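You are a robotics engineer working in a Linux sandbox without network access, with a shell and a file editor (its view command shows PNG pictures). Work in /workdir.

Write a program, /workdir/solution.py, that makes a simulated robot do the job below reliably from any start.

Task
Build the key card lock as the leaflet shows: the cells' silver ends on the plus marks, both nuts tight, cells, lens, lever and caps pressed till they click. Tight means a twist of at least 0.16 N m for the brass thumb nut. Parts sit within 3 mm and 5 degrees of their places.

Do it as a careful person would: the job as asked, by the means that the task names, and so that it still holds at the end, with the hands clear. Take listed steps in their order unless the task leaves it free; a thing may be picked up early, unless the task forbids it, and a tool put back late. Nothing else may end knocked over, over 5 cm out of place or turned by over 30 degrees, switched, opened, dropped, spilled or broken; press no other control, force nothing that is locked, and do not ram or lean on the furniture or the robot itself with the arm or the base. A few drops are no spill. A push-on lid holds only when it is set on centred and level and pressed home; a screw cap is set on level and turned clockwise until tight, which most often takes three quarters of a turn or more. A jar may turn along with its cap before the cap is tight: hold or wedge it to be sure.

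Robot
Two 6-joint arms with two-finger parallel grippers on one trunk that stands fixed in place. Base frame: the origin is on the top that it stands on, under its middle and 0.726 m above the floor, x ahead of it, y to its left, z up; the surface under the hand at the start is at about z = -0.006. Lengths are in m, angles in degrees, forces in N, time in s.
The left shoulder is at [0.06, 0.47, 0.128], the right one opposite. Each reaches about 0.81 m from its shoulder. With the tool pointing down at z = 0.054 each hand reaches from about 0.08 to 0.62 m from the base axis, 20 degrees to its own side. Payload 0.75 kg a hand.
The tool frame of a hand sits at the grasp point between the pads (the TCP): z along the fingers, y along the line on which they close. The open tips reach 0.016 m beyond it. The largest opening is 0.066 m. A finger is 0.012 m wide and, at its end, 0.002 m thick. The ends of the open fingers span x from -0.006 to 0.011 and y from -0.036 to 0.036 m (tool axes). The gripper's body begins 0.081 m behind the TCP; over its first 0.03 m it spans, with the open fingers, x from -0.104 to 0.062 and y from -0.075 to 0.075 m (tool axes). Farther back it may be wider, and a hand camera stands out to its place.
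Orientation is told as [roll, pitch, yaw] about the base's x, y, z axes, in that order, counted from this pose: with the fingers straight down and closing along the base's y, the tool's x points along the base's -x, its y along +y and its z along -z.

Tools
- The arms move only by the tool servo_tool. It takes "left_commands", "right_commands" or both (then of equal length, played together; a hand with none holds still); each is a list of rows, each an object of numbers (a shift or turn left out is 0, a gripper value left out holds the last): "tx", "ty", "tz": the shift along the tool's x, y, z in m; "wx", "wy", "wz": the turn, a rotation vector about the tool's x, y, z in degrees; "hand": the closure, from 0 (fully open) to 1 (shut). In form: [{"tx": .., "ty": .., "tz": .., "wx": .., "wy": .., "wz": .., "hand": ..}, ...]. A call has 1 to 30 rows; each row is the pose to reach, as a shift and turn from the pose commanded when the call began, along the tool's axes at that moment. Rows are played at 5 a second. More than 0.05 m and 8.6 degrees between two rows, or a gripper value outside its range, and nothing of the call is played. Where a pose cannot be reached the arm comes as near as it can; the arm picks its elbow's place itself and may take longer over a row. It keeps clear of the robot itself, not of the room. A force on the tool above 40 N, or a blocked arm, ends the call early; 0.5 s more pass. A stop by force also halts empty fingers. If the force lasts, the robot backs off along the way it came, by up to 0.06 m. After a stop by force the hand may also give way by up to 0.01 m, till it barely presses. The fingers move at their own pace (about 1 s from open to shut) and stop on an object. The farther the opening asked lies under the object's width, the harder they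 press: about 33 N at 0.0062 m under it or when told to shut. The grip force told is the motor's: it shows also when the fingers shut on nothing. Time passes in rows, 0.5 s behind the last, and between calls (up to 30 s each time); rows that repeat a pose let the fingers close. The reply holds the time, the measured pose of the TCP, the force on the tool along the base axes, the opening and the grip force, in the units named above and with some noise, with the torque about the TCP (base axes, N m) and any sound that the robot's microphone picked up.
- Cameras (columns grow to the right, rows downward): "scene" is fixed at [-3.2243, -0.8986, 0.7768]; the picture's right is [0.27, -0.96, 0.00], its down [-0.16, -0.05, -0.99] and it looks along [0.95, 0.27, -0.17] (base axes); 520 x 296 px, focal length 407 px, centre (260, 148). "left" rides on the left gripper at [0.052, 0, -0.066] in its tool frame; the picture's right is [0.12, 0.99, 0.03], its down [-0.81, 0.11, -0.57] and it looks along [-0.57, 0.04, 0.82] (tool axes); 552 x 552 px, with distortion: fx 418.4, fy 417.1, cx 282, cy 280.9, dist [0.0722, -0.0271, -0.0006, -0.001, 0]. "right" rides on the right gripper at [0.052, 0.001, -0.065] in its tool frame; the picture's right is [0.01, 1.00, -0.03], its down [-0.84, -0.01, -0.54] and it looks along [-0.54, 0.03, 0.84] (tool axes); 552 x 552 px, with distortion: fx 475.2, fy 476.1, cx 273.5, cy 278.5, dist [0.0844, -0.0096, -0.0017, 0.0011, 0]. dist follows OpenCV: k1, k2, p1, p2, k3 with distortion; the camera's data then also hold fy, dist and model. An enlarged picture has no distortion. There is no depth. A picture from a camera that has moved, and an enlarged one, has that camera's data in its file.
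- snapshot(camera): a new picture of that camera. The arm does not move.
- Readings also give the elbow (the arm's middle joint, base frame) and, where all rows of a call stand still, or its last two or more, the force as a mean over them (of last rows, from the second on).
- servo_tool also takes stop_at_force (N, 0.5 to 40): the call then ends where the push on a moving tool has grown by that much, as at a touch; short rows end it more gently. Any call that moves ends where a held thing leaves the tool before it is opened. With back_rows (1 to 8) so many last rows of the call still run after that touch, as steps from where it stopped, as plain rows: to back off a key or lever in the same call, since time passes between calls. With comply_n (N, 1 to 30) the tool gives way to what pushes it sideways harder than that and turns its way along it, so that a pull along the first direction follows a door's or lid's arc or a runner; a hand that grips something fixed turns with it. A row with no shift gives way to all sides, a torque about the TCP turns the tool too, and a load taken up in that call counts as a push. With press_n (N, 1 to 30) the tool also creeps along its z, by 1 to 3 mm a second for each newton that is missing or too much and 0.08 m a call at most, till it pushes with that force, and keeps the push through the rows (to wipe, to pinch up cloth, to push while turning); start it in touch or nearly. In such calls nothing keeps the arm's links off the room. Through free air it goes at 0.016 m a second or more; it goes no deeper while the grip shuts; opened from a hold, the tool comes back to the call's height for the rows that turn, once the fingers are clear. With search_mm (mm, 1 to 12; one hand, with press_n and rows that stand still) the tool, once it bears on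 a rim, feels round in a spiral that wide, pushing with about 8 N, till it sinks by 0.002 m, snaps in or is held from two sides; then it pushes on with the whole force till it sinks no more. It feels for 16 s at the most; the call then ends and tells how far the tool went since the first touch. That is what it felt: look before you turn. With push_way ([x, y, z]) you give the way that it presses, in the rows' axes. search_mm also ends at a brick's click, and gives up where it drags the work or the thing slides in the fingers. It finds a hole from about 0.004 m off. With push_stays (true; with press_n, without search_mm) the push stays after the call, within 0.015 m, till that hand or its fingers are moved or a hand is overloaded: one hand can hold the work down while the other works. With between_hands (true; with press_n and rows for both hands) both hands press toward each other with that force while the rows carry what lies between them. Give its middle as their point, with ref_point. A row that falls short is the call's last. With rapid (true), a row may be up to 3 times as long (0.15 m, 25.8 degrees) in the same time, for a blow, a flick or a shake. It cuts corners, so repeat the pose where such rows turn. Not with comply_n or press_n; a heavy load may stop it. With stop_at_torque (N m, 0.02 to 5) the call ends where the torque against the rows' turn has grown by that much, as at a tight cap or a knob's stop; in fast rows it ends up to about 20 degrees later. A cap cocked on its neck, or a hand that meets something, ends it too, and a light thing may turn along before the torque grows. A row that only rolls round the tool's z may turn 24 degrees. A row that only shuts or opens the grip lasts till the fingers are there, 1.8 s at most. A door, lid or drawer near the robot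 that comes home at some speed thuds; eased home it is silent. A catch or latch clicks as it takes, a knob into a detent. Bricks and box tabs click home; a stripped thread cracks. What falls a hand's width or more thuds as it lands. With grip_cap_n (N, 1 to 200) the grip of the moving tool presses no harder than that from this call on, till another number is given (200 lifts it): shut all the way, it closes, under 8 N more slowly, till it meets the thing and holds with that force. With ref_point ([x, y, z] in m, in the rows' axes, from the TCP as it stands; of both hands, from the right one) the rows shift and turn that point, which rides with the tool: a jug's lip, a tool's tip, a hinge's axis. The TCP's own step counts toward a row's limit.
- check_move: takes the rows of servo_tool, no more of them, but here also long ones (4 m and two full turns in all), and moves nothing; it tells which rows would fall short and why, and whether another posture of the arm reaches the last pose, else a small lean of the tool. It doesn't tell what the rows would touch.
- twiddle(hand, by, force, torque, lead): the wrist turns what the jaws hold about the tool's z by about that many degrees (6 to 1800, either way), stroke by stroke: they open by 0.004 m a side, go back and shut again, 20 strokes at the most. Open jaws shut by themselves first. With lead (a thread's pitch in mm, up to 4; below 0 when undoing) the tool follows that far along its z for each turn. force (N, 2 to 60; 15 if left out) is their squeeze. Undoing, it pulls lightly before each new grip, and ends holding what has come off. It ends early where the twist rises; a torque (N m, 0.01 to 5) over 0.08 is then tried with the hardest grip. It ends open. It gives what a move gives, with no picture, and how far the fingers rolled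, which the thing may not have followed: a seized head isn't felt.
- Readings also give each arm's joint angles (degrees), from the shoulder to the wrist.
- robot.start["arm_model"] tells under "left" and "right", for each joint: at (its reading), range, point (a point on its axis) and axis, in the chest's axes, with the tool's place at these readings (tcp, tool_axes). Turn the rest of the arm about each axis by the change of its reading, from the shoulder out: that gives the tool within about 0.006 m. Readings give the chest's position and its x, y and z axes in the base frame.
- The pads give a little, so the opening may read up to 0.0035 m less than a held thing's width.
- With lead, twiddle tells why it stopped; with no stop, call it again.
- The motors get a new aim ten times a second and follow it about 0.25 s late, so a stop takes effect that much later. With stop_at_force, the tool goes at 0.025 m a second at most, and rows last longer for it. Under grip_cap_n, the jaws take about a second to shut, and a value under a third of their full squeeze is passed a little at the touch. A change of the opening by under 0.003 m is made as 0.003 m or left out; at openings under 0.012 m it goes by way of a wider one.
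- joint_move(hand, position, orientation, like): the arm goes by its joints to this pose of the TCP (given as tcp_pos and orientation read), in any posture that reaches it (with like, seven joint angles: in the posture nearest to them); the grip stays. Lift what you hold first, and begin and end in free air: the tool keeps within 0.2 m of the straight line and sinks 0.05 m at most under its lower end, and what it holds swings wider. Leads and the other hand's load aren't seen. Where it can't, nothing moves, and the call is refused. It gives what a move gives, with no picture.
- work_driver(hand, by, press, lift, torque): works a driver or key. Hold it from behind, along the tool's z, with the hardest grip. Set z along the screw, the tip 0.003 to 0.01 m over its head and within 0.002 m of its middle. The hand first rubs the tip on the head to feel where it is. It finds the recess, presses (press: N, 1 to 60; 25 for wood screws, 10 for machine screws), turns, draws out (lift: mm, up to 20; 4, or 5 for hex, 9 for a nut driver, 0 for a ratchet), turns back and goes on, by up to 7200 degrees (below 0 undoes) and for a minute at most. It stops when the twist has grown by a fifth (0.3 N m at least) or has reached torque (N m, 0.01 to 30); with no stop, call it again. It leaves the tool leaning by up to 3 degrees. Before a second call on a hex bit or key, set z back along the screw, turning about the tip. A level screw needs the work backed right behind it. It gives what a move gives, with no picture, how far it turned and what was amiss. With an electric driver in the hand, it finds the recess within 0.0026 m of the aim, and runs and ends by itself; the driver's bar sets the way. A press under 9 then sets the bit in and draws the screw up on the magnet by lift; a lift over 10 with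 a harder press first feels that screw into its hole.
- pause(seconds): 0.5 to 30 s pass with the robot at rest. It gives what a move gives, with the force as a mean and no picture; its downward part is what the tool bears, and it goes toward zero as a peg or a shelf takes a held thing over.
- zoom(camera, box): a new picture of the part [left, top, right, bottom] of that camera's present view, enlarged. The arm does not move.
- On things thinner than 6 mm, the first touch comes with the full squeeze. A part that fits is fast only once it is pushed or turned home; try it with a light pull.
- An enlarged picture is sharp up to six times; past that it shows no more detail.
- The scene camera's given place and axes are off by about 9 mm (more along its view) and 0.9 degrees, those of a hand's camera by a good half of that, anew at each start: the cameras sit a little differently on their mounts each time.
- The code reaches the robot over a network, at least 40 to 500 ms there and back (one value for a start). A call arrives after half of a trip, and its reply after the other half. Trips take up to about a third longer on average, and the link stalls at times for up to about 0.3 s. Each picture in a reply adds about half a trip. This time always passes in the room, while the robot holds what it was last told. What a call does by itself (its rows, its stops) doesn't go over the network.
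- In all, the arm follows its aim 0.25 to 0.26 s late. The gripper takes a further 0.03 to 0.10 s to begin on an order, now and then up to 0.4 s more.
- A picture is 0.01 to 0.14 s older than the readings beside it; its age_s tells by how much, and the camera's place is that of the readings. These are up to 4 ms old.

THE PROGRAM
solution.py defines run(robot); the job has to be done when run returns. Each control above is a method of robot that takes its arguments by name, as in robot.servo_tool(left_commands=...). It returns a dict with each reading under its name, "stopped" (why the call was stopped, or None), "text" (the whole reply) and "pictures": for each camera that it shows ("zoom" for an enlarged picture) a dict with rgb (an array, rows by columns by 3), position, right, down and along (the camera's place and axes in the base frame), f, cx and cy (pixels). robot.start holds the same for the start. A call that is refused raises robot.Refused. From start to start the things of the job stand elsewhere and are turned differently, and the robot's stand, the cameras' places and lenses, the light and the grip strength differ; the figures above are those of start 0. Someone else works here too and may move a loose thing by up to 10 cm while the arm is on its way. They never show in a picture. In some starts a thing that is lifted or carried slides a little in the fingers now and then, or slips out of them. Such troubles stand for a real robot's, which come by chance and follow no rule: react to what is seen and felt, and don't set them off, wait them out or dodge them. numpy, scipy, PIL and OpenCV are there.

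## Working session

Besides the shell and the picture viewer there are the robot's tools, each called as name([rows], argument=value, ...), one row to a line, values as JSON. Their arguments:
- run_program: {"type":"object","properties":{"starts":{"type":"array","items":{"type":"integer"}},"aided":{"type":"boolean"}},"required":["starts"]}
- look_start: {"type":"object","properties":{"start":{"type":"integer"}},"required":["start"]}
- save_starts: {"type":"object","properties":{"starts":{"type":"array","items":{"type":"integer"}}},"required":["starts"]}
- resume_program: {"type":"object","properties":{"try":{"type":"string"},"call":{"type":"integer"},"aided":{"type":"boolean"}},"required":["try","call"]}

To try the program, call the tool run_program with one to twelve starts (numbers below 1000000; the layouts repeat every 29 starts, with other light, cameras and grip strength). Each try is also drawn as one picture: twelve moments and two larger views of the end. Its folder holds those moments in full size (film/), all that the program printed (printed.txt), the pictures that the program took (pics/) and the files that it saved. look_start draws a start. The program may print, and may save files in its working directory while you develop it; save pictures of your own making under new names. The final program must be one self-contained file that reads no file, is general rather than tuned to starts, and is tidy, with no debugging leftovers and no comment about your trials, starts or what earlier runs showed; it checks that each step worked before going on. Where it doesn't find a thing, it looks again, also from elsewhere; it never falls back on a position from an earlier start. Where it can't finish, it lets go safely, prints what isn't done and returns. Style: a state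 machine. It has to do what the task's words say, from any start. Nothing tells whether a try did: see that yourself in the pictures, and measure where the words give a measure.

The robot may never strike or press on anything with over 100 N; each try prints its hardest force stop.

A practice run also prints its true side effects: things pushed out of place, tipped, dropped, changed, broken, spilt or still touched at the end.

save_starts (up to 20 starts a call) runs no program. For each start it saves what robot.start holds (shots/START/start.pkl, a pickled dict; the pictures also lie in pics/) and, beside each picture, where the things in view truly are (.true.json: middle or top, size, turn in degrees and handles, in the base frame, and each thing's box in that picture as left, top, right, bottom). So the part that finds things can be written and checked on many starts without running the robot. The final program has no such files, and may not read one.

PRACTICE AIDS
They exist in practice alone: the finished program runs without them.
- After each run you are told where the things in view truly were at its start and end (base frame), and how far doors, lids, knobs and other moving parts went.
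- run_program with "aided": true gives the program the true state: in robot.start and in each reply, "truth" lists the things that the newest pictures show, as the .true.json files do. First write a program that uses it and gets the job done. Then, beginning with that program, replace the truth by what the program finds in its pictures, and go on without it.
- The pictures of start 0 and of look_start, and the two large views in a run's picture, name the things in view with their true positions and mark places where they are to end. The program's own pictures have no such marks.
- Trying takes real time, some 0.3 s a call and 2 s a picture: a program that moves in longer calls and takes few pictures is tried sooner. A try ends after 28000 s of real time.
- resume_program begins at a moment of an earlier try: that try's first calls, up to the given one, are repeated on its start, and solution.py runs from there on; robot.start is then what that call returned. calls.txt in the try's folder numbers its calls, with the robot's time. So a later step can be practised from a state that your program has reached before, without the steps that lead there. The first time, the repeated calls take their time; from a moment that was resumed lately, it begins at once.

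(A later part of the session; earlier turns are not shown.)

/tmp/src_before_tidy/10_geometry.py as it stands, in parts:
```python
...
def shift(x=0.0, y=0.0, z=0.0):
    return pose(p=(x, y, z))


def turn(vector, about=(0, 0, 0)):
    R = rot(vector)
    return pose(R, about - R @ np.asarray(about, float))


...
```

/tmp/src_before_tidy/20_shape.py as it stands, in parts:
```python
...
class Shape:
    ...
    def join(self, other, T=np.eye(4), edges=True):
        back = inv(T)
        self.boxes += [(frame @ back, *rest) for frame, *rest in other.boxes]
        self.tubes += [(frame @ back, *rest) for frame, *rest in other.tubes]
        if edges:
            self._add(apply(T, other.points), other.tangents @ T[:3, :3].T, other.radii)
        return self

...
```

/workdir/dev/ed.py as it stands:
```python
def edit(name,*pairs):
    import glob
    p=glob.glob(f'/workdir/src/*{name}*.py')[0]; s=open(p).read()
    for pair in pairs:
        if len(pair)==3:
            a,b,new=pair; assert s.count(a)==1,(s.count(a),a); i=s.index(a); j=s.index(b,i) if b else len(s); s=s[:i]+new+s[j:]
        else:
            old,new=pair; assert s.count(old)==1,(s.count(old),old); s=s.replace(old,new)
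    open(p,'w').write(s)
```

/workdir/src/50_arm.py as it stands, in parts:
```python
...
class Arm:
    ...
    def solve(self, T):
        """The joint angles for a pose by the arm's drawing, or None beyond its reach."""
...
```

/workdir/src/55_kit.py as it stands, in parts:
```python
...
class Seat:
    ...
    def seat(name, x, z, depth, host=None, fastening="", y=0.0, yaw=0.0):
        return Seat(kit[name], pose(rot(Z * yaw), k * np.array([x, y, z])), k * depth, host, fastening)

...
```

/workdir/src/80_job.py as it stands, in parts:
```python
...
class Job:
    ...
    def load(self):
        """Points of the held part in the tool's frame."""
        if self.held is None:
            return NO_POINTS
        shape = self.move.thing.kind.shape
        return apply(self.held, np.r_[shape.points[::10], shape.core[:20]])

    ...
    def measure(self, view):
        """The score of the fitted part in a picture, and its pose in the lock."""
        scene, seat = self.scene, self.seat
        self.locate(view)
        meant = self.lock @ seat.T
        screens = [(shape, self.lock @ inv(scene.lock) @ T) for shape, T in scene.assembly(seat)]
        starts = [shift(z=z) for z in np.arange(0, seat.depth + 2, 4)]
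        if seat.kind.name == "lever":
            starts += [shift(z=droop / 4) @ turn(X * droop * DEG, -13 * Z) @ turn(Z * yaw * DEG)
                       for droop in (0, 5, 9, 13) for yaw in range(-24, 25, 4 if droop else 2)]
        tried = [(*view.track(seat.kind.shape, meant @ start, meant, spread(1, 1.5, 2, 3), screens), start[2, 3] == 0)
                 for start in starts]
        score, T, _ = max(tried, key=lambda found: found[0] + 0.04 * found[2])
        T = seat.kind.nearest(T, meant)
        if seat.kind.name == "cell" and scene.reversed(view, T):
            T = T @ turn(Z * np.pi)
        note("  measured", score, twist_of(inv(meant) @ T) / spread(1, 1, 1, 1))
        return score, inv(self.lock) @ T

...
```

```bash
cd /workdir/dev; cat > t_chk4.py <<'E'
from lib import *
D=[d for k in (0,1) for d in pickle.load(open(f'/workdir/view/chk{k}.pkl','rb')) if d['truth'] is not None]; out=[]
for d in D:
    t=d['truth']; s=max(x[0] for x in d['single']); F=[(x[1],np.eye(3)-.97*np.outer(g,g)) for x,g in zip(d['single'],d['sights']) if x[0]>.65*s]
    miss=np.linalg.solve(sum(A for _,A in F)+.04*np.eye(3),sum(A@x[:3] for x,A in F)); ang=[norm(x[3:]) for x,_ in F]
    if max(ang)>3.6 or norm(miss)>1.95 or t[3]>2 or abs(t[4])>3.2:
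        out.append(f"{d['a']} {d['n']} {d['kind']} true tilt {t[3]:.0f} yaw {t[4]:.0f} | miss {norm(miss):.1f} z {miss[2]:.1f} | "+' '.join('%.2f:%.1f'%(x[0],norm(x[1][3:])) for x in d['single']))
print(len(D),len(out)); print('\n'.join(sorted(out,key=lambda l:l.split()[2])[:45]))
E
python t_chk4.py; cd ../runs; cat 04[3-7]*/log.txt 051*/log.txt | awk '/^PUSH/{k=$2; if($3!~/@/)k=k"_"$3; f=1} f&&/^  push/{gsub(/[\[\]]/,""); d=sqrt($3*$3+$4*$4); n[k]++; s[k]+=d*d; if(d>1.5)b[k]++; f=0} END{for(k in n) printf "%s n%d rms %.1f >1.5:%d; ",k,n[k],sqrt(s[k]/n[k]),b[k]; print ""}'
```

```text
600 21
46_144 456 cover true tilt 0 yaw 1 | miss 2.0 z 1.0 | 0.89:2.8 0.85:1.3 0.74:0.2 0.58:0.8
39_136 244 hub true tilt 0 yaw 4 | miss 0.3 z -0.1 | 0.73:1.6 0.61:1.5
39_129 254 hub true tilt 14 yaw -2 | miss 1.6 z -0.6 | 0.81:4.2 0.43:4.0
39_132 379 key cylinder true tilt 0 yaw 18 | miss 0.5 z -0.2 | 0.55:18.7 0.68:18.5
43_139 537 key cylinder true tilt 180 yaw 7 | miss 0.6 z -0.5 | 0.48:0.4 0.63:0.4
46_148 410 key cylinder true tilt 22 yaw 1 | miss 5.5 z 5.5 | 0.26:1.0 0.18:1.0
46_148 415 key cylinder true tilt 22 yaw 1 | miss 0.2 z -0.1 | 0.31:0.4 0.13:2.2
51_168 380 key cylinder true tilt 0 yaw 4 | miss 0.4 z -0.4 | 0.64:3.6 0.63:4.8
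39_129 393 key cylinder true tilt 45 yaw 12 | miss 1.4 z 1.3 | 0.20:0.9 0.15:0.4
39_129 398 key cylinder true tilt 45 yaw 12 | miss 1.5 z -0.5 | 0.27:1.4 0.13:0.5
39_133 371 key cylinder true tilt 0 yaw -5 | miss 0.3 z -0.3 | 0.60:5.6 0.64:3.7
40_135 113 key cylinder true tilt 0 yaw -4 | miss 0.3 z -0.1 | 0.54:5.1 0.70:5.3
46_141 853 lens true tilt 0 yaw 0 | miss 3.1 z -0.2 | 0.68:0.2 0.62:0.2
36_127 0 lever true tilt 0 yaw 16 | miss 13.6 z 0.8 | 0.64:15.9 0.65:16.0
36_127 5 lever true tilt 0 yaw 16 | miss 13.8 z -0.8 | 0.67:16.0 0.64:16.2
36_127 9 lever true tilt 0 yaw 16 | miss 13.7 z 0.6 | 0.66:16.2 0.71:16.2
51_171 665 lever true tilt 0 yaw -1 | miss 2.3 z -2.0 | 0.66:1.4 0.62:3.2
51_174 256 motor true tilt 8 yaw -1 | miss 2.6 z 2.5 | 0.64:0.3 0.64:7.1
46_143 535 nut true tilt 0 yaw 0 | miss 2.1 z 1.4 | 0.55:1.6 0.52:1.3
51_178 470 spindle true tilt 0 yaw 5 | miss 1.6 z -1.3 | 0.69:4.0 0.62:4.5
39_133 398 spindle true tilt 0 yaw 0 | miss 1.6 z -1.4 | 0.54:1.0 0.64:5.3
spindle n27 rms 0.6 >1.5:1; nut n50 rms 1.0 >1.5:5; spring_ring n33 rms 0.8 >1.5:1; board n28 rms 0.6 >1.5:0; cell n118 rms 0.7 >1.5:5; key_cylinder n29 rms 0.8 >1.5:1; keyhole_cap n24 rms 0.8 >1.5:2; motor n28 rms 0.6 >1.5:1; hub n31 rms 0.7 >1.5:1; lens n24 rms 0.6 >1.5:0; lever n24 rms 0.6 >1.5:0; lever_cap n26 rms 0.6 >1.5:0; cover n29 rms 1.0 >1.5:2; coil n28 rms 0.7 >1.5:2; 
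```

```bash
cd /workdir/dev; cat > e.py <<'E'
from ed import *
edit('80_job',("""                       for droop in (0, 5, 9, 13) for yaw in range(-24, 25, 4 if droop else 2)]
""","""                       for droop in (0, 5, 9, 13) for yaw in range(-24, 25, 4 if droop else 2)]
        elif not seat.fastening and seat.kind.name != "cover":
            starts += [shift(z=2.5) @ turn(rot(Z * k * TURN / 8) @ X * 10 * DEG) for k in range(8)]
"""))
E
python e.py; sed -i 's/^        J=\[joint.*/        J=[]/' t_chk2.py; (timeout 560 python t_chk2.py 0 & timeout 560 python t_chk2.py 1; wait) 2>&1 | tail -5; python t_chk4.py | grep -v "^36_127"
```

```text
600 27
46_144 456 cover true tilt 0 yaw 1 | miss 2.0 z 1.0 | 0.89:2.8 0.85:1.3 0.74:0.2 0.58:0.8
39_136 244 hub true tilt 0 yaw 4 | miss 0.3 z -0.1 | 0.73:1.6 0.61:1.5
39_129 254 hub true tilt 14 yaw -2 | miss 3.3 z 2.9 | 0.81:4.2 0.68:12.5
39_132 379 key cylinder true tilt 0 yaw 18 | miss 0.5 z -0.2 | 0.55:18.7 0.68:18.5
43_139 537 key cylinder true tilt 180 yaw 7 | miss 0.6 z -0.5 | 0.48:0.4 0.63:0.4
46_148 410 key cylinder true tilt 22 yaw 1 | miss 4.6 z 1.9 | 0.44:13.5 0.32:15.9
46_148 415 key cylinder true tilt 22 yaw 1 | miss 4.8 z 2.4 | 0.44:13.4 0.44:59.3
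47_154 388 key cylinder true tilt 0 yaw -3 | miss 0.8 z -0.7 | 0.65:6.8 0.53:0.7
51_168 380 key cylinder true tilt 0 yaw 4 | miss 0.4 z -0.4 | 0.64:3.6 0.63:4.8
39_129 393 key cylinder true tilt 45 yaw 12 | miss 2.6 z 0.3 | 0.42:10.9 0.21:9.2
39_129 398 key cylinder true tilt 45 yaw 12 | miss 2.8 z 0.5 | 0.49:11.0 0.13:0.5
39_133 371 key cylinder true tilt 0 yaw -5 | miss 0.3 z -0.3 | 0.60:5.6 0.64:3.7
40_135 113 key cylinder true tilt 0 yaw -4 | miss 0.7 z -0.2 | 0.61:8.1 0.70:5.3
43_138 934 key cylinder true tilt 0 yaw 1 | miss 0.7 z -0.4 | 0.62:7.5 0.65:1.1
46_141 853 lens true tilt 0 yaw 0 | miss 3.1 z -0.2 | 0.68:0.2 0.62:0.2
51_171 665 lever true tilt 0 yaw -1 | miss 2.3 z -2.0 | 0.66:1.4 0.62:3.2
51_174 256 motor true tilt 8 yaw -1 | miss 2.8 z 2.3 | 0.71:8.5 0.71:8.5
39_129 283 motor true tilt 0 yaw 1 | miss 1.6 z -0.6 | 0.55:8.7 0.56:1.3
46_143 272 motor true tilt 0 yaw 0 | miss 0.7 z -0.3 | 0.53:8.4 0.49:1.5
51_173 268 motor true tilt 0 yaw 1 | miss 1.4 z -0.6 | 0.60:10.0 0.56:1.1
46_143 535 nut true tilt 0 yaw 0 | miss 2.1 z 1.4 | 0.55:1.6 0.52:1.3
51_178 470 spindle true tilt 0 yaw 5 | miss 1.6 z -1.3 | 0.69:4.0 0.62:4.5
39_133 398 spindle true tilt 0 yaw 0 | miss 1.6 z -1.4 | 0.54:1.0 0.64:5.3
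51_177 472 spindle true tilt 0 yaw 0 | miss 1.6 z 1.1 | 0.69:1.1 0.51:6.5
```

```bash
cd /workdir; ls src dev | head -120; wc -l src/*.py; cat dev/stub.sh; cat solution.py | head -50
```

```text
dev:
__pycache__
an13.py
an_fine.py
an_fine2.py
an_glide.py
an_k.py
an_trim.py
audit.py
b_cover.py
b_lever.py
body1.py
body2.py
body3.py
build.py
calls.py
clicks.py
col2.py
collect13.py
colours.py
crops.py
digest.py
drops.py
e.py
e1.py
e2.py
e3.py
e4.py
ed.py
errmodel.py
errmodel2.py
exp_body.py
exp_drop.py
explib.py
final_a.txt
first_views.py
fit_cover.py
fit_fing.py
fit_leaf.py
fit_lock.py
fit_lock2.py
fit_parts.py
h_a.txt
h_b.txt
harness.py
jm.py
kin.py
lg.sh
lib.py
mosaic.py
old_lock.py
overview.py
partdata.py
patches.py
q.py
sheet.py
show.py
showpart.py
stats.py
stub.sh
t_all.sh
t_chk0.py
t_chk1.py
t_chk2.py
t_chk3.py
t_chk4.py
t_clear.py
t_first.py
t_h2.py
t_held.py
t_hunt.py
t_leaf.py
t_leaf2.py
t_lev.py
t_miss.py
t_odd.py
t_plan.py
t_probe.py
t_probe2.py
t_ref.py
t_replay.py
t_route.py
t_scan.py
t_smoke.py
t_survey.py
t_table.py
t_tmp.py
t_tmp2.py
t_unused.py
t_wall.py
things.py
tile.py
tr.py
v1.py

src:
00_head.py
10_geometry.py
20_shape.py
30_view.py
40_lock.py
45_parts.py
50_arm.py
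55_kit.py
60_calibration.py
65_scene.py
67_stray.py
70_plan.py
80_job.py
    19 src/00_head.py
   102 src/10_geometry.py
   143 src/20_shape.py
   259 src/30_view.py
    61 src/40_lock.py
    92 src/45_parts.py
   409 src/50_arm.py
   176 src/55_kit.py
    73 src/60_calibration.py
   326 src/65_scene.py
   135 src/67_stray.py
   233 src/70_plan.py
   735 src/80_job.py
  2763 total
#!/bin/bash
# stub.sh [args to start()]
cat > /workdir/solution.py <<F
import sys; sys.path.insert(0,'/workdir/dev')
from harness import *
from patches import *
def run(robot): start(robot,$1)
F
import sys; sys.path.insert(0,'/workdir/dev')
from harness import *
from patches import *
def run(robot): start(robot,stop=lambda s,j:j.effort.setbacks>8 or j.effort.searches>1)
```

```bash
cd /workdir; sed -n 1,520p src/80_job.py
```

```text
# ---------------------------------------------------------------- the job

class State(enum.Enum):
    FIND_LOCK, CALIBRATE, SURVEY, CHOOSE, SEARCH, HUNT, SIGHT, INSPECT, PICK, SET_DOWN = range(10)
    CARRY, LINE_UP, PUSH, PRESS, TIGHTEN, CHECK, REGRIP, RECOVER, FINISH, DONE = range(10, 20)


# Views of the lock: place along it, distance, and the tool's yaw, pitch and roll.
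LOCK_VIEWS = ((110, 255, 0, 10, 0), (120, 195, -75, 0, 0), (90, 225, -130, 25, 0), (80, 185, -20, 25, -20),
              (110, 215, 60, 5, -15), (120, 175, 10, -10, 10), (50, 165, -30, 0, 0))
SURVEY_POINTS = ((40, 170), (130, 20), (380, 60), (280, 230), (530, 260), (560, 450), (380, 560), (150, 600),
                 (300, 400), (130, 320))
MOST_SETBACKS = 14
ROUGHLY, CLOSELY = spread(2, 1.5, 0.3, 0.4), spread(0.3, 0.3, 0.1, 0.1)
NUT_TORQUE = 0.22
SPINDLE_PLAY = 8 * DEG
SHAKE = [DEG * np.array([0, 0, 0, 0.5 * np.cos(a), 0.6 * np.sin(a), 0.6 * np.cos(1.7 * a)]) for a in np.arange(6) * 1.3]


@dataclass
class Effort:
    """What has been tried for the present seat, and the places that are still to be looked at."""
    setbacks: int = 0
    detours: int = 0
    searches: int = 0
    misses: int = 0
    flaws: int = 0
    fallen: bool = False
    leads: list = field(default_factory=list)
    visited: list = field(default_factory=list)


class Job:
    """The state machine. Each state is a method that returns the next state."""

    def __init__(self, robot):
        self.robot = robot
        self.arms = left, right = [Arm(robot, name) for name in ("left", "right")]
        self.arm, left.other, right.other = left, right, left
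        self.calibration = self.scene = self.seat = self.move = None
        self.held = self.lock = self.goal = None
        self.views, self.effort = [], Effort()

    def run(self, state=State.FIND_LOCK):
        while state is not State.DONE and self.effort.setbacks < MOST_SETBACKS + 5:
            note(state, self)
            try:
                state = getattr(self, state.name.lower())()
            except (Setback, self.robot.Refused, ValueError) as setback:
                note("SETBACK", setback, __import__("traceback").format_exc() if isinstance(setback, ValueError) else "")
                print(f"{state.name.lower()}: {setback}")
                self.effort.setbacks += 1
                state = State.RECOVER
        undone = [seat.kind.name for seat in self.scene.seats if not seat.done] if self.scene else ["all parts"]
        print(f"Not fitted: {', '.join(undone)}." if undone else "The lock is built.")

    # Getting about.

    def load(self):
        """Points of the held part in the tool's frame."""
        if self.held is None:
            return NO_POINTS
        shape = self.move.thing.kind.shape
        return apply(self.held, np.r_[shape.points[::10], shape.core[:20]])

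    def park(self, arm):
        self.travel(arm, tool_pose((250, 440 * arm.side, 230), 0))

    def use(self, arm):
        """Makes this the working arm, with the other one out of its way."""
        if arm is not self.arm:
            self.park(self.arm)
            self.arm = arm

    def travel(self, arm, T, optional=False):
        """Takes the tool to a pose; an optional one only if the way is clear. Tells whether it went."""
        q = arm.reach(T)
        if self.held is not None and q[1] < arm.q[1] - 8 * DEG:
            arm.heave(self.move.thing.kind.weight)
        spare, stops = plan_route(self.scene, arm, q, self.load()) if self.scene else (0, [q])
        if optional and spare < -8:
            return False
        if self.held is not None:
            arm.ease(stops)
            return True
        for q in stops:
            if self.scene and not may_hurry(self.scene, arm, q):
                arm.ease([q])
                continue
            for here in np.linspace(arm.q, q, 2 + int(abs(q[0] - arm.q[0]) / 1.3))[1:]:
                arm.swing(here)
        return True

    def visit(self, arm, poses):
        """A picture from the first of the poses that the arm can take with room to spare, or None."""
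        for T in poses:
            q = arm.joints_for(T)
            if q is None or q[2] < 12 * DEG or self.scene and room_cost(self.scene, arm, q, WIDEST, margin=12) > 2:
                continue
            try:
                if not self.travel(arm, T, optional=True):
                    continue
            except self.robot.Refused:
                continue
            if arm.gap < 55:
                arm.fingers(WIDEST)
            return arm.look()
        return None

    def obscured(self, arm, T, point):
        """Whether something stands between the point and the camera at this pose of the tool."""
        eye = (T @ arm.mount)[:3, 3]
        sight = as_balls(np.linspace(point + 35 * unit(eye - point), eye, 20))
        return self.scene.clearance(sight, None, 6) < 6 or not arm.sees_past(T, point)

    def look_at(self, point, distance, turned=0.0, unlike=()):
        """A picture of a point, by the nearer arm if it can, from another side than some earlier views."""
        sides = [unit(view.camera[:3, 3] - point) for view in unlike]
        for arm in sorted(self.arms, key=lambda arm: norm(arm.shoulder - point) - 80 * (arm is self.arm)):
            poses = [arm.gaze(point, part * distance, arm.bearing(point) + turned + arm.side * yaw * DEG, pitch * DEG)
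                     for part in (1, 0.85, 1.3) for yaw in (0, 60, -60, 110, -110) for pitch in (10, 0, 22, -12, -25)]
            poses = [T for T in poses if posture_cost(arm, T) < 12
                     and all(unit((T @ arm.mount)[:3, 3] - point) @ side < np.cos(40 * DEG) for side in sides)]
            if poses:
                self.use(arm)
                if view := self.visit(arm, sorted(poses, key=lambda T: self.obscured(arm, T, point))):
                    return view
        return None

    def look_round(self, point, distance, count, turned=0.0):
        """Up to count pictures of a point from different sides."""
        views = []
        while len(views) < count and (view := self.look_at(point, distance, turned, views)):
            views.append(view)
        return views

    # Getting to know the arms and the table.

    def find_lock(self):
        """Each arm looks for the lock from afar."""
        self.views, self.calibration = [], None
        for arm in self.arms:
            arm.errors = Calibration.ARM_MEAN
            self.park(arm)
        for arm in self.arms[::-1]:
            self.use(arm)
            middle = self.calibration.lock[:3, 3] if self.calibration else np.array([270, 0, 26])
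            for point in middle + np.array([(0, 0, 0), (-30, 90, 0), (40, -90, 0), (60, 60, 0), (-30, -60, 0)]):
                view = self.visit(arm, [arm.gaze(point, far, 0, 22 * DEG, -24 * DEG * arm.side) for far in (415, 380)])
                if view is None:
                    continue
                arm.register(view, 25)
                fit = search_lock(view, point)
                note("  lock", fit.score)
                if fit.score > 0.45:
                    T = view.camera @ fit.T
                    lock = pose(rot(Z * yaw_of(T)), (*T[:2, 3], middle[2]))
                    self.calibration = self.calibration or Calibration(self.arms, lock)
                    self.calibration.add(arm, fit, view.q)
                    self.calibration.refine()
                    self.views.append((arm, view))
                    break
            else:
                raise Setback("the lock is not in sight")
        return State.CALIBRATE

    def calibrate(self):
        """Each arm looks at the lock from many sides and at its own fingers."""
        known = self.calibration
        for arm in self.arms:
            self.use(arm)
            s, sightings = arm.side, 0
            for x, distance, yaw, pitch, roll in LOCK_VIEWS:
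                view = self.visit(arm, [arm.gaze(apply(known.lock, (-s * (x + more), 0, 10)), distance,
                                                 s * yaw * DEG, pitch * DEG, s * roll * DEG) for more in (0, 30, 60)])
                if view is None:
                    continue
                arm.register(view, 20)
                T = inv(view.camera) @ known.lock
                T[:3, 3] /= known.scale
                fit = fit_lock(view, T)
                note("  lock", fit.score, known.scale)
                if fit.score > 0.41:
                    known.add(arm, fit, view.q)
                    self.views.append((arm, view))
                    sightings += 1
            if sightings < 4:
                raise Setback("the lock was seen too seldom")
            self.travel(arm, tool_pose((330, s * 330, 200), 0))
            for gap in (42, 58):
                arm.fingers(gap)
                self.sight_fingers(arm)
        known.refine()
        for arm, view in self.views:
            arm.register(view)
        note("  calibration", known.values)
        self.scene = Scene(known.lock, known.scale, [self.bay_turn(bay) for bay in BAYS])
        return State.SURVEY

    def sight_fingers(self, arm):
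        view, shape = arm.look(), finger_shape(arm.gap)
        view.blocked[:] = 0
        found = view.search(shape, [shift(z=z) @ inv(arm.mount) for z in (-6, -3, 0, 3, 6)], 30, keep=4)
        fit = max((view.fit(shape, shift(*offset / view.focal * 85) @ T, spread(4, 4, 1, 1))
                   for _, T, offset in found), key=rating)
        note("  fingers", fit.score, twist_of(arm.mount @ fit.T) / spread(1, 1, 1, 1))
        if fit.score > 0.55:
            self.calibration.add(arm, fit)

    def bay_turn(self, bay):
        """How a cell is turned in this bay, by which end has the red plus mark."""
        patch = np.array(list(itertools.product(np.linspace(-3, 3, 7), np.linspace(-3, 3, 7), [2.3]))) + (*bay, 0)
        ends = [apply(self.calibration.lock, self.calibration.scale * (patch + x * X)) for x in (13.7, -13.7)]
        redder = sum(np.subtract(*(np.percentile(view.colours(end)[:, 0], 85) for end in ends))
                     for _, view in self.views if view.sees(np.vstack(ends)).all())
        note("  bay", redder)
        return 0.0 if redder >= 0 else np.pi

    def survey(self):
        """Looks over the whole table."""
        scene, views = self.scene, []
        scene.find_leaflet([view for _, view in self.views])
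        for arm in self.arms[::-1]:
            self.use(arm)
            arm.fingers(WIDEST)
            point = apply(scene.lock, (0, 240, 60))
            views.append(self.visit(arm, [arm.gaze(point, far, -arm.side * yaw * DEG, -15 * DEG)
                                          for far in (520, 470) for yaw in (22, 35, 48)]))
            views += [self.look_at(np.array([x, arm.side * y, scene.table]), 360) for x, y in SURVEY_POINTS]
        views = [view for view in views if view]
        overviews = [view for _, view in self.views[:2]]
        scene.find_leaflet(views + overviews)
        scene.find_cartons(views)
        scene.find_cover(overviews + views[:1], scene.lock @ shift(y=140), 100)
        for view in views:
            scene.scan(view)
        self.views = []
        return State.CHOOSE

    # Finding and fetching the next part.

    def choose(self):
        """Takes the next seat in the leaflet's order and plans the carry of a part for it."""
        scene = self.scene
        seat = next((seat for seat in scene.seats if not seat.done), None)
        if seat is None:
            return State.FINISH
        if seat is not self.seat:
            self.seat, self.effort = seat, Effort()
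            for arm in self.arms:
                arm.shunned.clear()
        effort, self.move = self.effort, Move(200)
        for thing in scene.named(seat.kind.name):
            doubt = 150 * max(0.58 - thing.score, 0)
            trusted = (thing.sure or not thing.kind.scattered
                       or thing.examined and (thing.score > 0.5 or not effort.leads))
            if (thing.perched if effort.fallen else trusted) and doubt + 4 < self.move.cost:
                move = plan_move(scene, self.arms, thing, seat, 14 + 8 * min(effort.detours, 3))
                move.cost += doubt
                self.move = min(self.move, move, key=price)
        note("  plan", seat.kind.name, self.move)
        if self.move.arm is None:
            return State.HUNT if effort.fallen else State.SEARCH
        return State.SIGHT if self.move.seat and seat.kind.name == "cover" else State.INSPECT

    def search(self):
        """Looks closely at what may be the part, then where it may have gone, then over the table from other sides."""
        scene, kind, effort = self.scene, self.seat.kind, self.effort
        doubtful = [thing for thing in scene.things if thing.kind.scattered and not scene.certain(thing)
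                    and not thing.examined and (thing.kind is kind or not effort.leads)
                    and all(norm(thing.place - place) > 20 for place in effort.visited)]
        focus = max(doubtful, key=lambda thing: thing.guesses.get(kind, [0])[0], default=None)
        if focus:
            focus.examined = True
            effort.visited.append(focus.place)
        elif not effort.leads:
            self.widen_search()
            if effort.fallen:
                return State.HUNT
        point = np.r_[focus.place[:2] if focus else effort.leads.pop(0), scene.table]
        if view := self.look_at(point, 220 if focus else 300, (0, 35, -35)[effort.searches] * DEG):
            scene.scan(view, focus, effort.searches > 0)
            if kind.name == "cover":
                scene.find_cover([view], pose(scene.lock[:3, :3], point), 200)
        return State.CHOOSE

    def widen_search(self):
        """Notes to look over the whole table once more; after two such rounds the part is taken to have tumbled."""
        effort, side = self.effort, self.arm.side
        effort.searches, effort.visited = effort.searches + 1, []
        effort.fallen |= effort.searches > 2
        aside = 40 * (effort.searches - 1) * np.array([-1, (-1) ** effort.searches])
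        effort.leads = [thing.place[:2] for thing in self.scene.things if self.seat.kind in thing.guesses]
        effort.leads += [(x, way * y) + aside for way in (side, -side) for x, y in SURVEY_POINTS]

    def hunt(self):
        """Looks for a fallen part from several sides, first from afar and then closely."""
        scene, kind, effort = self.scene, self.seat.kind, self.effort
        if not effort.leads:
            if effort.searches > 1:
                return State.FINISH
            self.widen_search()
        point = np.r_[effort.leads.pop(0), scene.table + 15]
        scene.things = [thing for thing in scene.things if not thing.perched
                        and (thing.kind is not kind or thing.sure or norm(thing.place - point) > 30)]
        for distance, count, enough in ((250, 3, 0.3), (160, 4, 0.4)):
            views = self.look_round(point, distance + 100 * (kind.name == "cover"), count, 20 * DEG * effort.setbacks)
            hunt = Hunt(scene, views, self.seat, point)
            merit, T = hunt.best(hunt.places() if distance > 200 else [point]) if views else (0, None)
            if merit < enough - 0.03 * effort.searches:
                return State.HUNT
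            point = apply(T, kind.shape.middle)
        inward = min((arm.shoulder - point for arm in self.arms), key=norm)
        if kind.reversible and T[:3, 2] @ (3 * Z + unit(inward)) < 0:
            T = kind.overturned(T)
        scene.expect(kind, T, perched=True)
        return State.CHOOSE

    def lose(self, *places, fallen=True):
        """Forgets the part that was being fetched, and notes to look for it at these places and round the first."""
        effort, self.held, self.seat.found = self.effort, None, None
        self.scene.things = [thing for thing in self.scene.things if thing is not self.move.thing]
        effort.searches, effort.visited, effort.fallen = 0, [], fallen or effort.setbacks > 4
        rings = ((160, 6), (320, 10)) if fallen else ((90, 4),)
        around = [places[0] + far * rot(Z * k * TURN / count) @ X for far, count in rings for k in range(count)]
        effort.leads = [place[:2] for place in (*places, *around) if self.scene.inland(place) > -40]

    def sight(self):
        """The held cover will fill the picture, so the empty hand sights the lock from where it will put it."""
        arm = self.move.arm
        self.use(arm)
        tool = shift(z=self.seat.depth) @ self.move.target.T @ self.move.grip.T
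        self.travel(arm, shift(z=40) @ tool)
        arm.fingers(WIDEST)
        arm.glide(shift(z=5) @ tool)
        self.locate(arm.look())
        return State.INSPECT

    def inspect(self):
        """Takes a close look at the part from above its grip, and goes on if the plan still holds."""
        scene, move = self.scene, self.move
        arm, thing, kind = move.arm, move.thing, move.thing.kind
        self.use(arm)
        self.travel(arm, arm.backed(move.source.T @ move.grip.T, HOVER))
        if arm.gap < max(45, move.source.gap - 2):
            arm.fingers(max(50, move.source.gap))
        view = arm.look()
        screens = scene.screens(view, thing.place, 200, thing)
        if kind.name == "cover" or thing.perched or view.sees(apply(thing.T, kind.shape.core)).mean() < 0.85:
            score, thing.T = view.track(kind.shape, thing.T, level(thing.T), spread(4, 1.5, 0.4, 1), screens, 30)
            seen = score > (0.28 if thing.perched else 0.35)
        else:
            focus = min(scene.things, key=lambda other: norm(other.place - thing.place) - 20 * other.kind.scattered)
            scene.scan(view, focus)
            seen = thing in scene.things
        if not seen:
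            self.lose(thing.place, fallen=thing.perched)
            raise Setback(f"the {kind.name} is not where it was")
        T = kind.nearest(thing.T, move.source.T)
        moved = twist_of(inv(move.source.T) @ T)
        note("  seen", thing.kind.name, thing.score, moved / spread(1, 1, 1, 1))
        thing.examined = True
        scene.refine_neighbours(view, thing)
        if thing.kind is kind and norm(moved[:3]) < 20 and norm(moved[3:]) < 20 * DEG:
            hold = Station(scene, thing, T).room(arm, move.grip, T)
            if hold.cost + posture_cost(arm, T @ move.grip.T) < (1.3 + self.effort.setbacks) * (move.source.cost + 6):
                move.source = hold
                return State.PICK
        raise Setback(f"the {kind.name} needs another grip")

    def pick(self):
        """Grips the part, lifts it, and sees how it lies in the fingers."""
        move, arm = self.move, self.arm
        thing, kind, grip = move.thing, move.thing.kind, move.grip
        arm.fingers(move.source.gap)
        arm.glide(arm.backed(move.source.T @ grip.T, 22))
        view = arm.look()
        sigma = spread(2, 1, 0.5, 0.5 if kind.name == "cover" else 2)
        screens = self.scene.screens(view, thing.place, 25, thing)
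        score, T = view.track(kind.shape, move.source.T, level(thing.T), sigma, screens)
        note("  close", score, twist_of(inv(move.source.T) @ T) / spread(1, 1, 1, 1))
        if score < 0.25:
            self.lose(thing.place, fallen=thing.perched)
            raise Setback(f"the {kind.name} has moved")
        thing.T, tool = T, T @ grip.T
        arm.approach(tool, PAD, move.source.gap - grip.width < 12 or kind.name == "nut")
        if (apply(arm.tool, PAD) - apply(tool, PAD))[2] > 3.5:
            arm.shunned.append(arm.q)
            raise Setback(f"the fingers do not get down beside the {kind.name}")
        arm.fingers(0)
        self.held = inv(arm.tool) @ T
        note("  gripped", arm.gap, grip.width, twist_of(self.held @ grip.T) / spread(1, 1, 1, 1), arm.force)
        self.held = squeezed(self.held, grip)
        if not grip.width - 5 < arm.gap < grip.width + 4:
            self.lose(thing.place, fallen=thing.perched)
            arm.fingers(move.source.gap)
            raise Setback(f"the fingers missed the {kind.name}")
        self.scene.things.remove(thing)
        if not thing.perched:
            self.seat.origin = T
        arm.rise(48)
        self.watch_load(arm.look())
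        return State.CARRY if move.seat else State.SET_DOWN

    def watch_load(self, view):
        """Makes sure that the part is still held, and notes how; it may have swivelled between the pads."""
        kind, arm = self.move.thing.kind, self.arm
        if arm.gap < self.move.grip.width - 5:
            raise Setback(f"the {kind.name} slipped out")
        sigma, tried = np.array([1.5, 0.4, 1.0, 0.7 * DEG, 2.5 * DEG, 2.5 * DEG]), []
        for angle in sorted(range(-60, 61, 5), key=abs):
            start = arm.tool @ turn(Y * angle * DEG, PAD) @ self.held
            tried.append(view.track(kind.shape, start, arm.tool @ shift(*PAD), sigma, reach=25))
            if tried[0][0] > 0.5:
                break
        score, T = max(tried, key=lambda found: found[0] + 0.1 * (found is tried[0]))
        held = kind.nearest(inv(arm.tool) @ T, self.held)
        note("  held", score, arm.gap, twist_of(held @ self.move.grip.T) / spread(1, 1, 1, 1))
        if score > 0.25:
            self.held = held

    def askew(self):
        """Whether the part has moved so far in the fingers that the arm cannot well put it down as planned."""
        move = self.move
        planned, needed = (strain(self.scene, self.arm, move.target.T @ T, move.target.gap)
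                           for T in (move.grip.T, inv(self.held)))
        return norm(rotvec(self.held @ move.grip.T)) > 3 * DEG and needed > planned + 12

    def put_back(self):
        self.move.seat, self.move.target = None, self.move.source
        return State.SET_DOWN

    def let_go(self):
        self.held = None
        self.arm.fingers(self.move.target.gap)

    def set_down(self):
        """Puts the part on the table, to take it again in another way."""
        move, arm = self.move, self.arm
        T = move.target.T
        self.travel(arm, shift(z=40) @ T @ move.grip.T)
        self.watch_load(arm.look())
        tool = T @ (move.grip.T if self.askew() else inv(self.held))
        arm.glide(shift(z=3) @ tool)
        arm.land(PAD, apply(tool, PAD)[2] - 1, 1.0)
        note("  down", twist_of(inv(tool) @ arm.tool) / spread(1, 1, 1, 1), arm.force)
        if move.grip.tipped is not None and T[2, 2] > 0.9:
            T = T @ inv(move.grip.tipped)
        if move.thing.perched:
            self.lose(T[:3, 3])
        else:
            self.scene.expect(move.thing.kind, T)
        self.let_go()
        arm.glide(shift(*-arm.tool[:3, 2] * (28, 28, 16)) @ arm.tool)
        arm.rise(35)
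        self.effort.detours += 1
        return State.CHOOSE

    # Fitting it.

    def locate(self, view, again=False):
        """Notes the lock's pose and the seat's as this picture shows them; again, if the arm has hardly moved."""
        scene, seat, host = self.scene, self.seat, self.seat.host
        lock, sigma, reach = (self.lock, CLOSELY, 0) if again else (scene.lock, ROUGHLY, 12)
        screens = [(thing.kind.shape, thing.T) for thing in scene.things if thing.perched]
        screens += [] if self.held is None else [(seat.kind.shape, self.arm.tool @ self.held)]
        screens += [] if seat.found is None else [(seat.kind.shape, lock @ seat.found)]
        built = scene.built(seat)
        score, lock = view.track(built, lock, lock @ seat.T, sigma, screens, reach)
        if again and score < 0.4:
            return self.locate(view)
        if score < 0.45:
            starts = [lock] + [shift(*offset) @ scene.lock for offset in lattice(0 * X, (4, 4, 0), 4)]
            score, lock = max((view.track(built, T, T @ seat.T, sigma, screens, 20) for T in starts), key=first)
        if score < 0.25:
            raise Setback("the lock is not seen as expected")
        shape, found, meant = (host.kind.shape, host.found, host.T) if host else (scene.body, np.eye(4), np.eye(4))
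        screens += [(other, lock @ inv(scene.lock) @ T) for other, T in scene.assembly(seat) if other is not shape]
        mouth = seat.T[:3, 3] + seat.depth * Z
        wobble = 1.5 if seat.kind.name == "lever" and not again else 0.1
        fine, T = view.track(shape, lock @ found, lock @ shift(*mouth), spread(0.5 + wobble, 0.2, wobble, 0.2), screens)
        T = T if fine > 0.25 else lock @ found
        if host:
            host.found = inv(lock) @ T
        aside = apply(T @ inv(meant), mouth) - apply(lock, mouth)
        note("  located", score, fine, apply(lock, mouth) - apply(scene.lock, mouth), aside)
        self.lock, self.goal = lock, shift(*aside[:2]) @ lock @ inv(scene.lock) @ self.move.target.T

    def carry(self):
        """Brings the part over its seat, so that the camera sees both."""
        if self.askew():
            return self.put_back()
        arm, blind = self.arm, self.seat.kind.name == "cover"
        above = shift(z=self.seat.depth + (42 if blind else 28)) @ self.move.target.T @ inv(self.held)
        asides = (T for T in (above @ shift(x) for x in (-25, -15, -7) if not blind)
                  if posture_cost(arm, T) < posture_cost(arm, above) + 8
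                  and room_cost(self.scene, arm, arm.reach(T), arm.gap, margin=5) < 2)
        self.travel(arm, next(asides, above))
        view = arm.look()
        self.watch_load(view)
        if not blind:
            self.locate(view)
        return State.LINE_UP

    def line_up(self):
        """Lines the part up with its seat by sight and lowers it on to it; after misses, a little to the side."""
        arm, seat, blind, before = self.arm, self.seat, self.seat.kind.name == "cover", self.held
        if self.askew():
            return self.put_back()
        arm.glide(shift(z=seat.depth + 5) @ self.goal @ inv(self.held))
        view = arm.look()
        self.watch_load(view)
        if norm(rotvec(self.held @ inv(before))) > 4 * DEG:
            raise Setback(f"the {seat.kind.name} has turned in the fingers")
        if not blind:
            self.locate(view, again=True)
        k = max(self.effort.misses - 1, 0) % 8
        tool = shift(*0.7 * k ** 0.5 * rot(2.4 * k * Z) @ X + seat.depth * Z) @ self.goal @ inv(self.held)
        point, keyed = self.held[:3, 3], len(seat.kind.yaws(1)) > 1
        arm.trim(tool, point, 0.35, (0.12 if blind else 0.7) * DEG if keyed else np.inf)
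```

```bash
cd /workdir; sed -n 520,740p src/80_job.py
```

```text
        arm.trim(tool, point, 0.35, (0.12 if blind else 0.7) * DEG if keyed else np.inf)
        arm.sounds = ""
        arm.land(point, apply(tool, point)[2] - 1, 1.0)
        return State.PUSH

    def push(self):
        """Pushes the part down while shaking it, harder and harder, till it clicks or is home."""
        arm, seat = self.arm, self.seat
        tool, point = self.goal @ inv(self.held), self.held[:3, 3]
        most, home, entered = {"click": (32, -3.5, 3), "thread": (8, 8, 9), "": (10, 1, 3)}[seat.fastening]
        seat.found, force, last = seat.T, 2.0, np.inf
        while True:
            miss = apply(arm.tool, point) - apply(tool, point)
            note("  push", force, miss, rotvec(arm.tool @ inv(tool)) / DEG, arm.force, arm.gap)
            seat.fastened |= "snap" in arm.sounds
            force = force + 2 + force / 3 if last - miss[2] < 1 else force if last - miss[2] < 2 else 2.0
            if seat.fastened or miss[2] < home or force > most:
                break
            last = miss[2]
            arm.bear(shift(z=max(miss[2] - (2 if force > 2 else 5), -0.5)) @ tool, point, force, SHAKE * (force > 2))
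        if not seat.fastened and miss[2] > entered:
            seat.found = None
            arm.relax()
            self.effort.misses += 1
            if self.effort.misses % 4 == 0:
                raise Setback(f"the {seat.kind.name} does not enter its seat")
            return State.LINE_UP
        if seat.fastened and seat.kind.name == "cell":
            arm.bear(shift(z=-1) @ tool, point, 10, SHAKE)
        arm.relax()
        self.let_go()
        arm.rise(40)
        if seat.fastened or not seat.fastening:
            return State.CHECK
        return State.TIGHTEN if seat.fastening == "thread" else State.PRESS

    def press(self):
        """Presses with the fingertips on a part that has not clicked in the grip; the lever is kept true meanwhile."""
        seat = self.seat
        tops = [seat.T @ tool_pose(seat.kind.shape.bounds[1] * Z, yaw) @ shift(*-TIP) for yaw in (0, np.pi)]
        arm, top = min(itertools.product(self.arms, tops), key=lambda way: posture_cost(way[0], self.lock @ way[1]))
        self.use(arm)
        self.travel(arm, shift(z=40) @ self.scene.lock @ top)
        arm.fingers(50)
        score, found = self.measure(arm.look())
        if score < 0.3:
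            return State.CHECK
        tool, arm.sounds = self.lock @ top, ""
        aside = apply(self.lock @ found @ inv(seat.T) @ top, TIP) - apply(tool, TIP)
        arm.fingers(5 if seat.kind.name == "cell" else 12.5)
        arm.approach(shift(*aside + 6 * Z) @ tool, TIP, True)
        arm.land(TIP, apply(tool, TIP)[2] + aside[2] - 1, 2.0)
        for force in (2, 5, 8, 11, 15, 19, 23, 27, 31, 35):
            arm.bear(tool, TIP, force, SHAKE)
            note("  press", force, apply(arm.tool, TIP) - apply(tool, TIP), arm.force)
            if "snap" in arm.sounds:
                break
            for _ in range(4 * (seat.kind.name == "lever")):
                skew = yaw_of(self.measure(arm.look())[1])
                note("  askew", skew / DEG, arm.force)
                if abs(skew) < 1.0 * DEG:
                    break
                tool = tool @ turn(Z * skew * (1.4 if abs(skew) > SPINDLE_PLAY else 1.05), TIP)
                arm.bear(tool, TIP, 2, SHAKE)
        seat.fastened = "snap" in arm.sounds
        arm.relax()
        arm.rise(40)
        return State.CHECK

    def tighten(self):
        """Runs the nut down with the wrist, stroke by stroke, and twists it till the torque shows that it is tight."""
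        stud, width, point, ends = self.move.target.T[:3, 3], self.move.grip.width, TIP * Z, np.array([-162, 162]) * DEG
        arm = min(self.arms, key=lambda arm: norm(arm.shoulder - stud))
        self.use(arm)
        self.travel(arm, tool_pose(stud + 65 * Z, arm.bearing(stud)))
        arm.fingers(width + 12)
        self.locate(arm.look())
        height, stopped, arm.sounds = 7.5, False, ""
        for _ in range(10):
            arm.roll(ends[0])
            tool = tool_pose(self.goal[:3, 3] + height * Z + point, yaw_of(arm.tool) + np.pi)
            if norm((apply(tool, point) - apply(arm.tool, point)) * (1, 1, 0.6)) > 1.5:
                arm.approach(tool, point, True)
            arm.fingers(0 if stopped else width - 4)
            if arm.squeeze < 3 or arm.gap < width - 6:
                raise Setback("the fingers missed the nut")
            if stopped and arm.roll(arm.aim[5] + 30 * DEG, 1.5, NUT_TORQUE):
                self.seat.fastened = "crack" not in arm.sounds
                note("  tight", arm.q[5] / DEG, arm.sounds)
                break
            if height > 4:
                height -= 1
                arm.land(point, apply(arm.tool, point)[2] - 1)
            stopped = arm.roll(ends[1], 12, 0.1)
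            note("  stroke", stopped, arm.q[5] / DEG, apply(arm.tool, point) - self.goal[:3, 3], arm.reply[f"{arm.name}_ft_torque"], arm.force, arm.gap, arm.squeeze)
            arm.fingers(width + 9)
        arm.fingers(width + 9)
        arm.rise(40)
        return State.CHECK

    def measure(self, view):
        """The score of the fitted part in a picture, and its pose in the lock."""
        scene, seat = self.scene, self.seat
        self.locate(view)
        meant = self.lock @ seat.T
        screens = [(shape, self.lock @ inv(scene.lock) @ T) for shape, T in scene.assembly(seat)]
        starts = [shift(z=z) for z in np.arange(0, seat.depth + 2, 4)]
        if seat.kind.name == "lever":
            starts += [shift(z=droop / 4) @ turn(X * droop * DEG, -13 * Z) @ turn(Z * yaw * DEG)
                       for droop in (0, 5, 9, 13) for yaw in range(-24, 25, 4 if droop else 2)]
        elif not seat.fastening and seat.kind.name != "cover":
            starts += [shift(z=2.5) @ turn(rot(Z * k * TURN / 8) @ X * 10 * DEG) for k in range(8)]
        tried = [(*view.track(seat.kind.shape, meant @ start, meant, spread(1, 1.5, 2, 3), screens), start[2, 3] == 0)
                 for start in starts]
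        score, T, _ = max(tried, key=lambda found: found[0] + 0.04 * found[2])
        T = seat.kind.nearest(T, meant)
        if seat.kind.name == "cell" and scene.reversed(view, T):
            T = T @ turn(Z * np.pi)
        note("  measured", score, twist_of(inv(meant) @ T) / spread(1, 1, 1, 1))
        return score, inv(self.lock) @ T

    def check(self):
        """Measures from two sides how the part sits; the long cover at both its ends."""
        seat, kind, effort = self.seat, self.seat.kind, self.effort
        meant, middle, found = self.scene.lock @ seat.T, np.mean(kind.shape.bounds, 0), []
        point = apply(meant, middle)
        for focus in (middle - 140 * X, middle + 140 * X) if kind.name == "cover" else [middle]:
            for view in self.look_round(apply(meant, focus), 175, 2, 25 * DEG * effort.flaws):
                found.append((*self.measure(view), unit((inv(meant) @ view.camera)[:3, 3] - focus)))
        if not found:
            raise Setback(f"the {kind.name} cannot be looked at")
        score, T, _ = max(found, key=first)
        found = [(inv(seat.T) @ T, np.eye(3) - 0.97 * np.outer(sight, sight))
                 for part, T, sight in found if part > 0.65 * score]
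        miss = np.linalg.solve(sum(across for _, across in found) + 0.04 * np.eye(3),
                               sum(across @ (apply(off, middle) - middle) for off, across in found))
        turned = min((rotvec(off) for off, _ in found), key=norm)
        note("  sits", kind.name, score, miss, turned / DEG, seat.fastened)
        error = max(norm(miss) / 2.6, norm(turned) / (4.5 * DEG))
        seen, lenient = score > 0.38, seat.fastened and effort.flaws > 5 * (kind.name == "lever")
        if seen and seat.fastened == bool(seat.fastening) and error < 1 + 0.4 * lenient:
            seat.done, seat.found = True, seat.T
            return State.CHOOSE
        effort.flaws += 1
        if effort.flaws > 7:
            return State.FINISH
        if effort.flaws < 1 + (not seen or error < 1.5 and not seat.fastening) + 2 * seat.fastened:
            return State.CHECK
        loose, seat.fastened = not seat.fastened, False
        if not seen:
            self.lose(point)
        elif seat.fastening == "thread" and norm(miss[:2]) < 2:
            return State.TIGHTEN
        elif loose and miss[2] < seat.depth - 2 and norm(turned) < 12 * DEG and effort.flaws % 2:
            seat.found = T
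            return State.REGRIP
        else:
            self.lose(point)
            self.scene.expect(kind, self.lock @ T, perched=True)
        return State.CHOOSE

    def regrip(self):
        """Takes hold of a part that is in its seat but not home."""
        arm, move, seat = self.move.arm, self.move, self.seat
        self.use(arm)
        self.travel(arm, shift(z=HOVER) @ move.target.T @ move.grip.T)
        arm.fingers(move.target.gap)
        self.locate(arm.look())
        T = seat.kind.nearest(self.lock @ seat.found, self.goal)
        arm.glide(shift(z=15) @ T @ move.grip.T)
        arm.approach(T @ move.grip.T, PAD, True)
        arm.fingers(0)
        self.held, arm.sounds = squeezed(inv(arm.tool) @ T, move.grip), ""
        self.watch_load(arm.look())
        return State.PUSH

    # Trouble, and the end.

    def recover(self):
        """Gets the arm into free air and picks the job up again."""
        arm, move, effort = self.arm, self.move, self.effort
        way = np.array([arm.tool[:3, 3], arm.true_pose(arm.before)[:3, 3]])
        seated = self.seat is not None and self.seat.found is not None and not self.seat.done
        if seated:
            self.held = None
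            self.seat.fastened |= self.seat.fastening == "click" and "snap" in arm.sounds
        elif self.held is not None:
            arm.fingers(0)
            if arm.gap < move.grip.width - 5:
                self.lose(*np.linspace(*way, 1 + int(norm(way[1] - way[0]) / 90)))
        if self.held is None and arm.squeeze > 3:
            arm.fingers(arm.gap + 9)
        if arm.tool[2, 3] < 130:
            arm.rise(30)
        if self.held is not None:
            self.watch_load(arm.look())
            may_return = move.thing.kind.rests and not move.thing.perched
            if effort.setbacks >= MOST_SETBACKS or effort.setbacks % 3 == 0 and may_return:
                arm.shunned.append(arm.reach(move.target.T @ move.grip.T))
                return self.put_back()
            return State.CARRY if move.seat else State.SET_DOWN
        if effort.setbacks >= MOST_SETBACKS:
            return State.FINISH
        if self.scene is None:
            return State.FIND_LOCK
        return State.SURVEY if self.views else State.CHECK if seated else State.CHOOSE

    def finish(self):
        """Clears the hands."""
        self.park(self.arm)
        return State.DONE


def run(robot):
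    cv2.setNumThreads(1)
    Job(robot).run()
```

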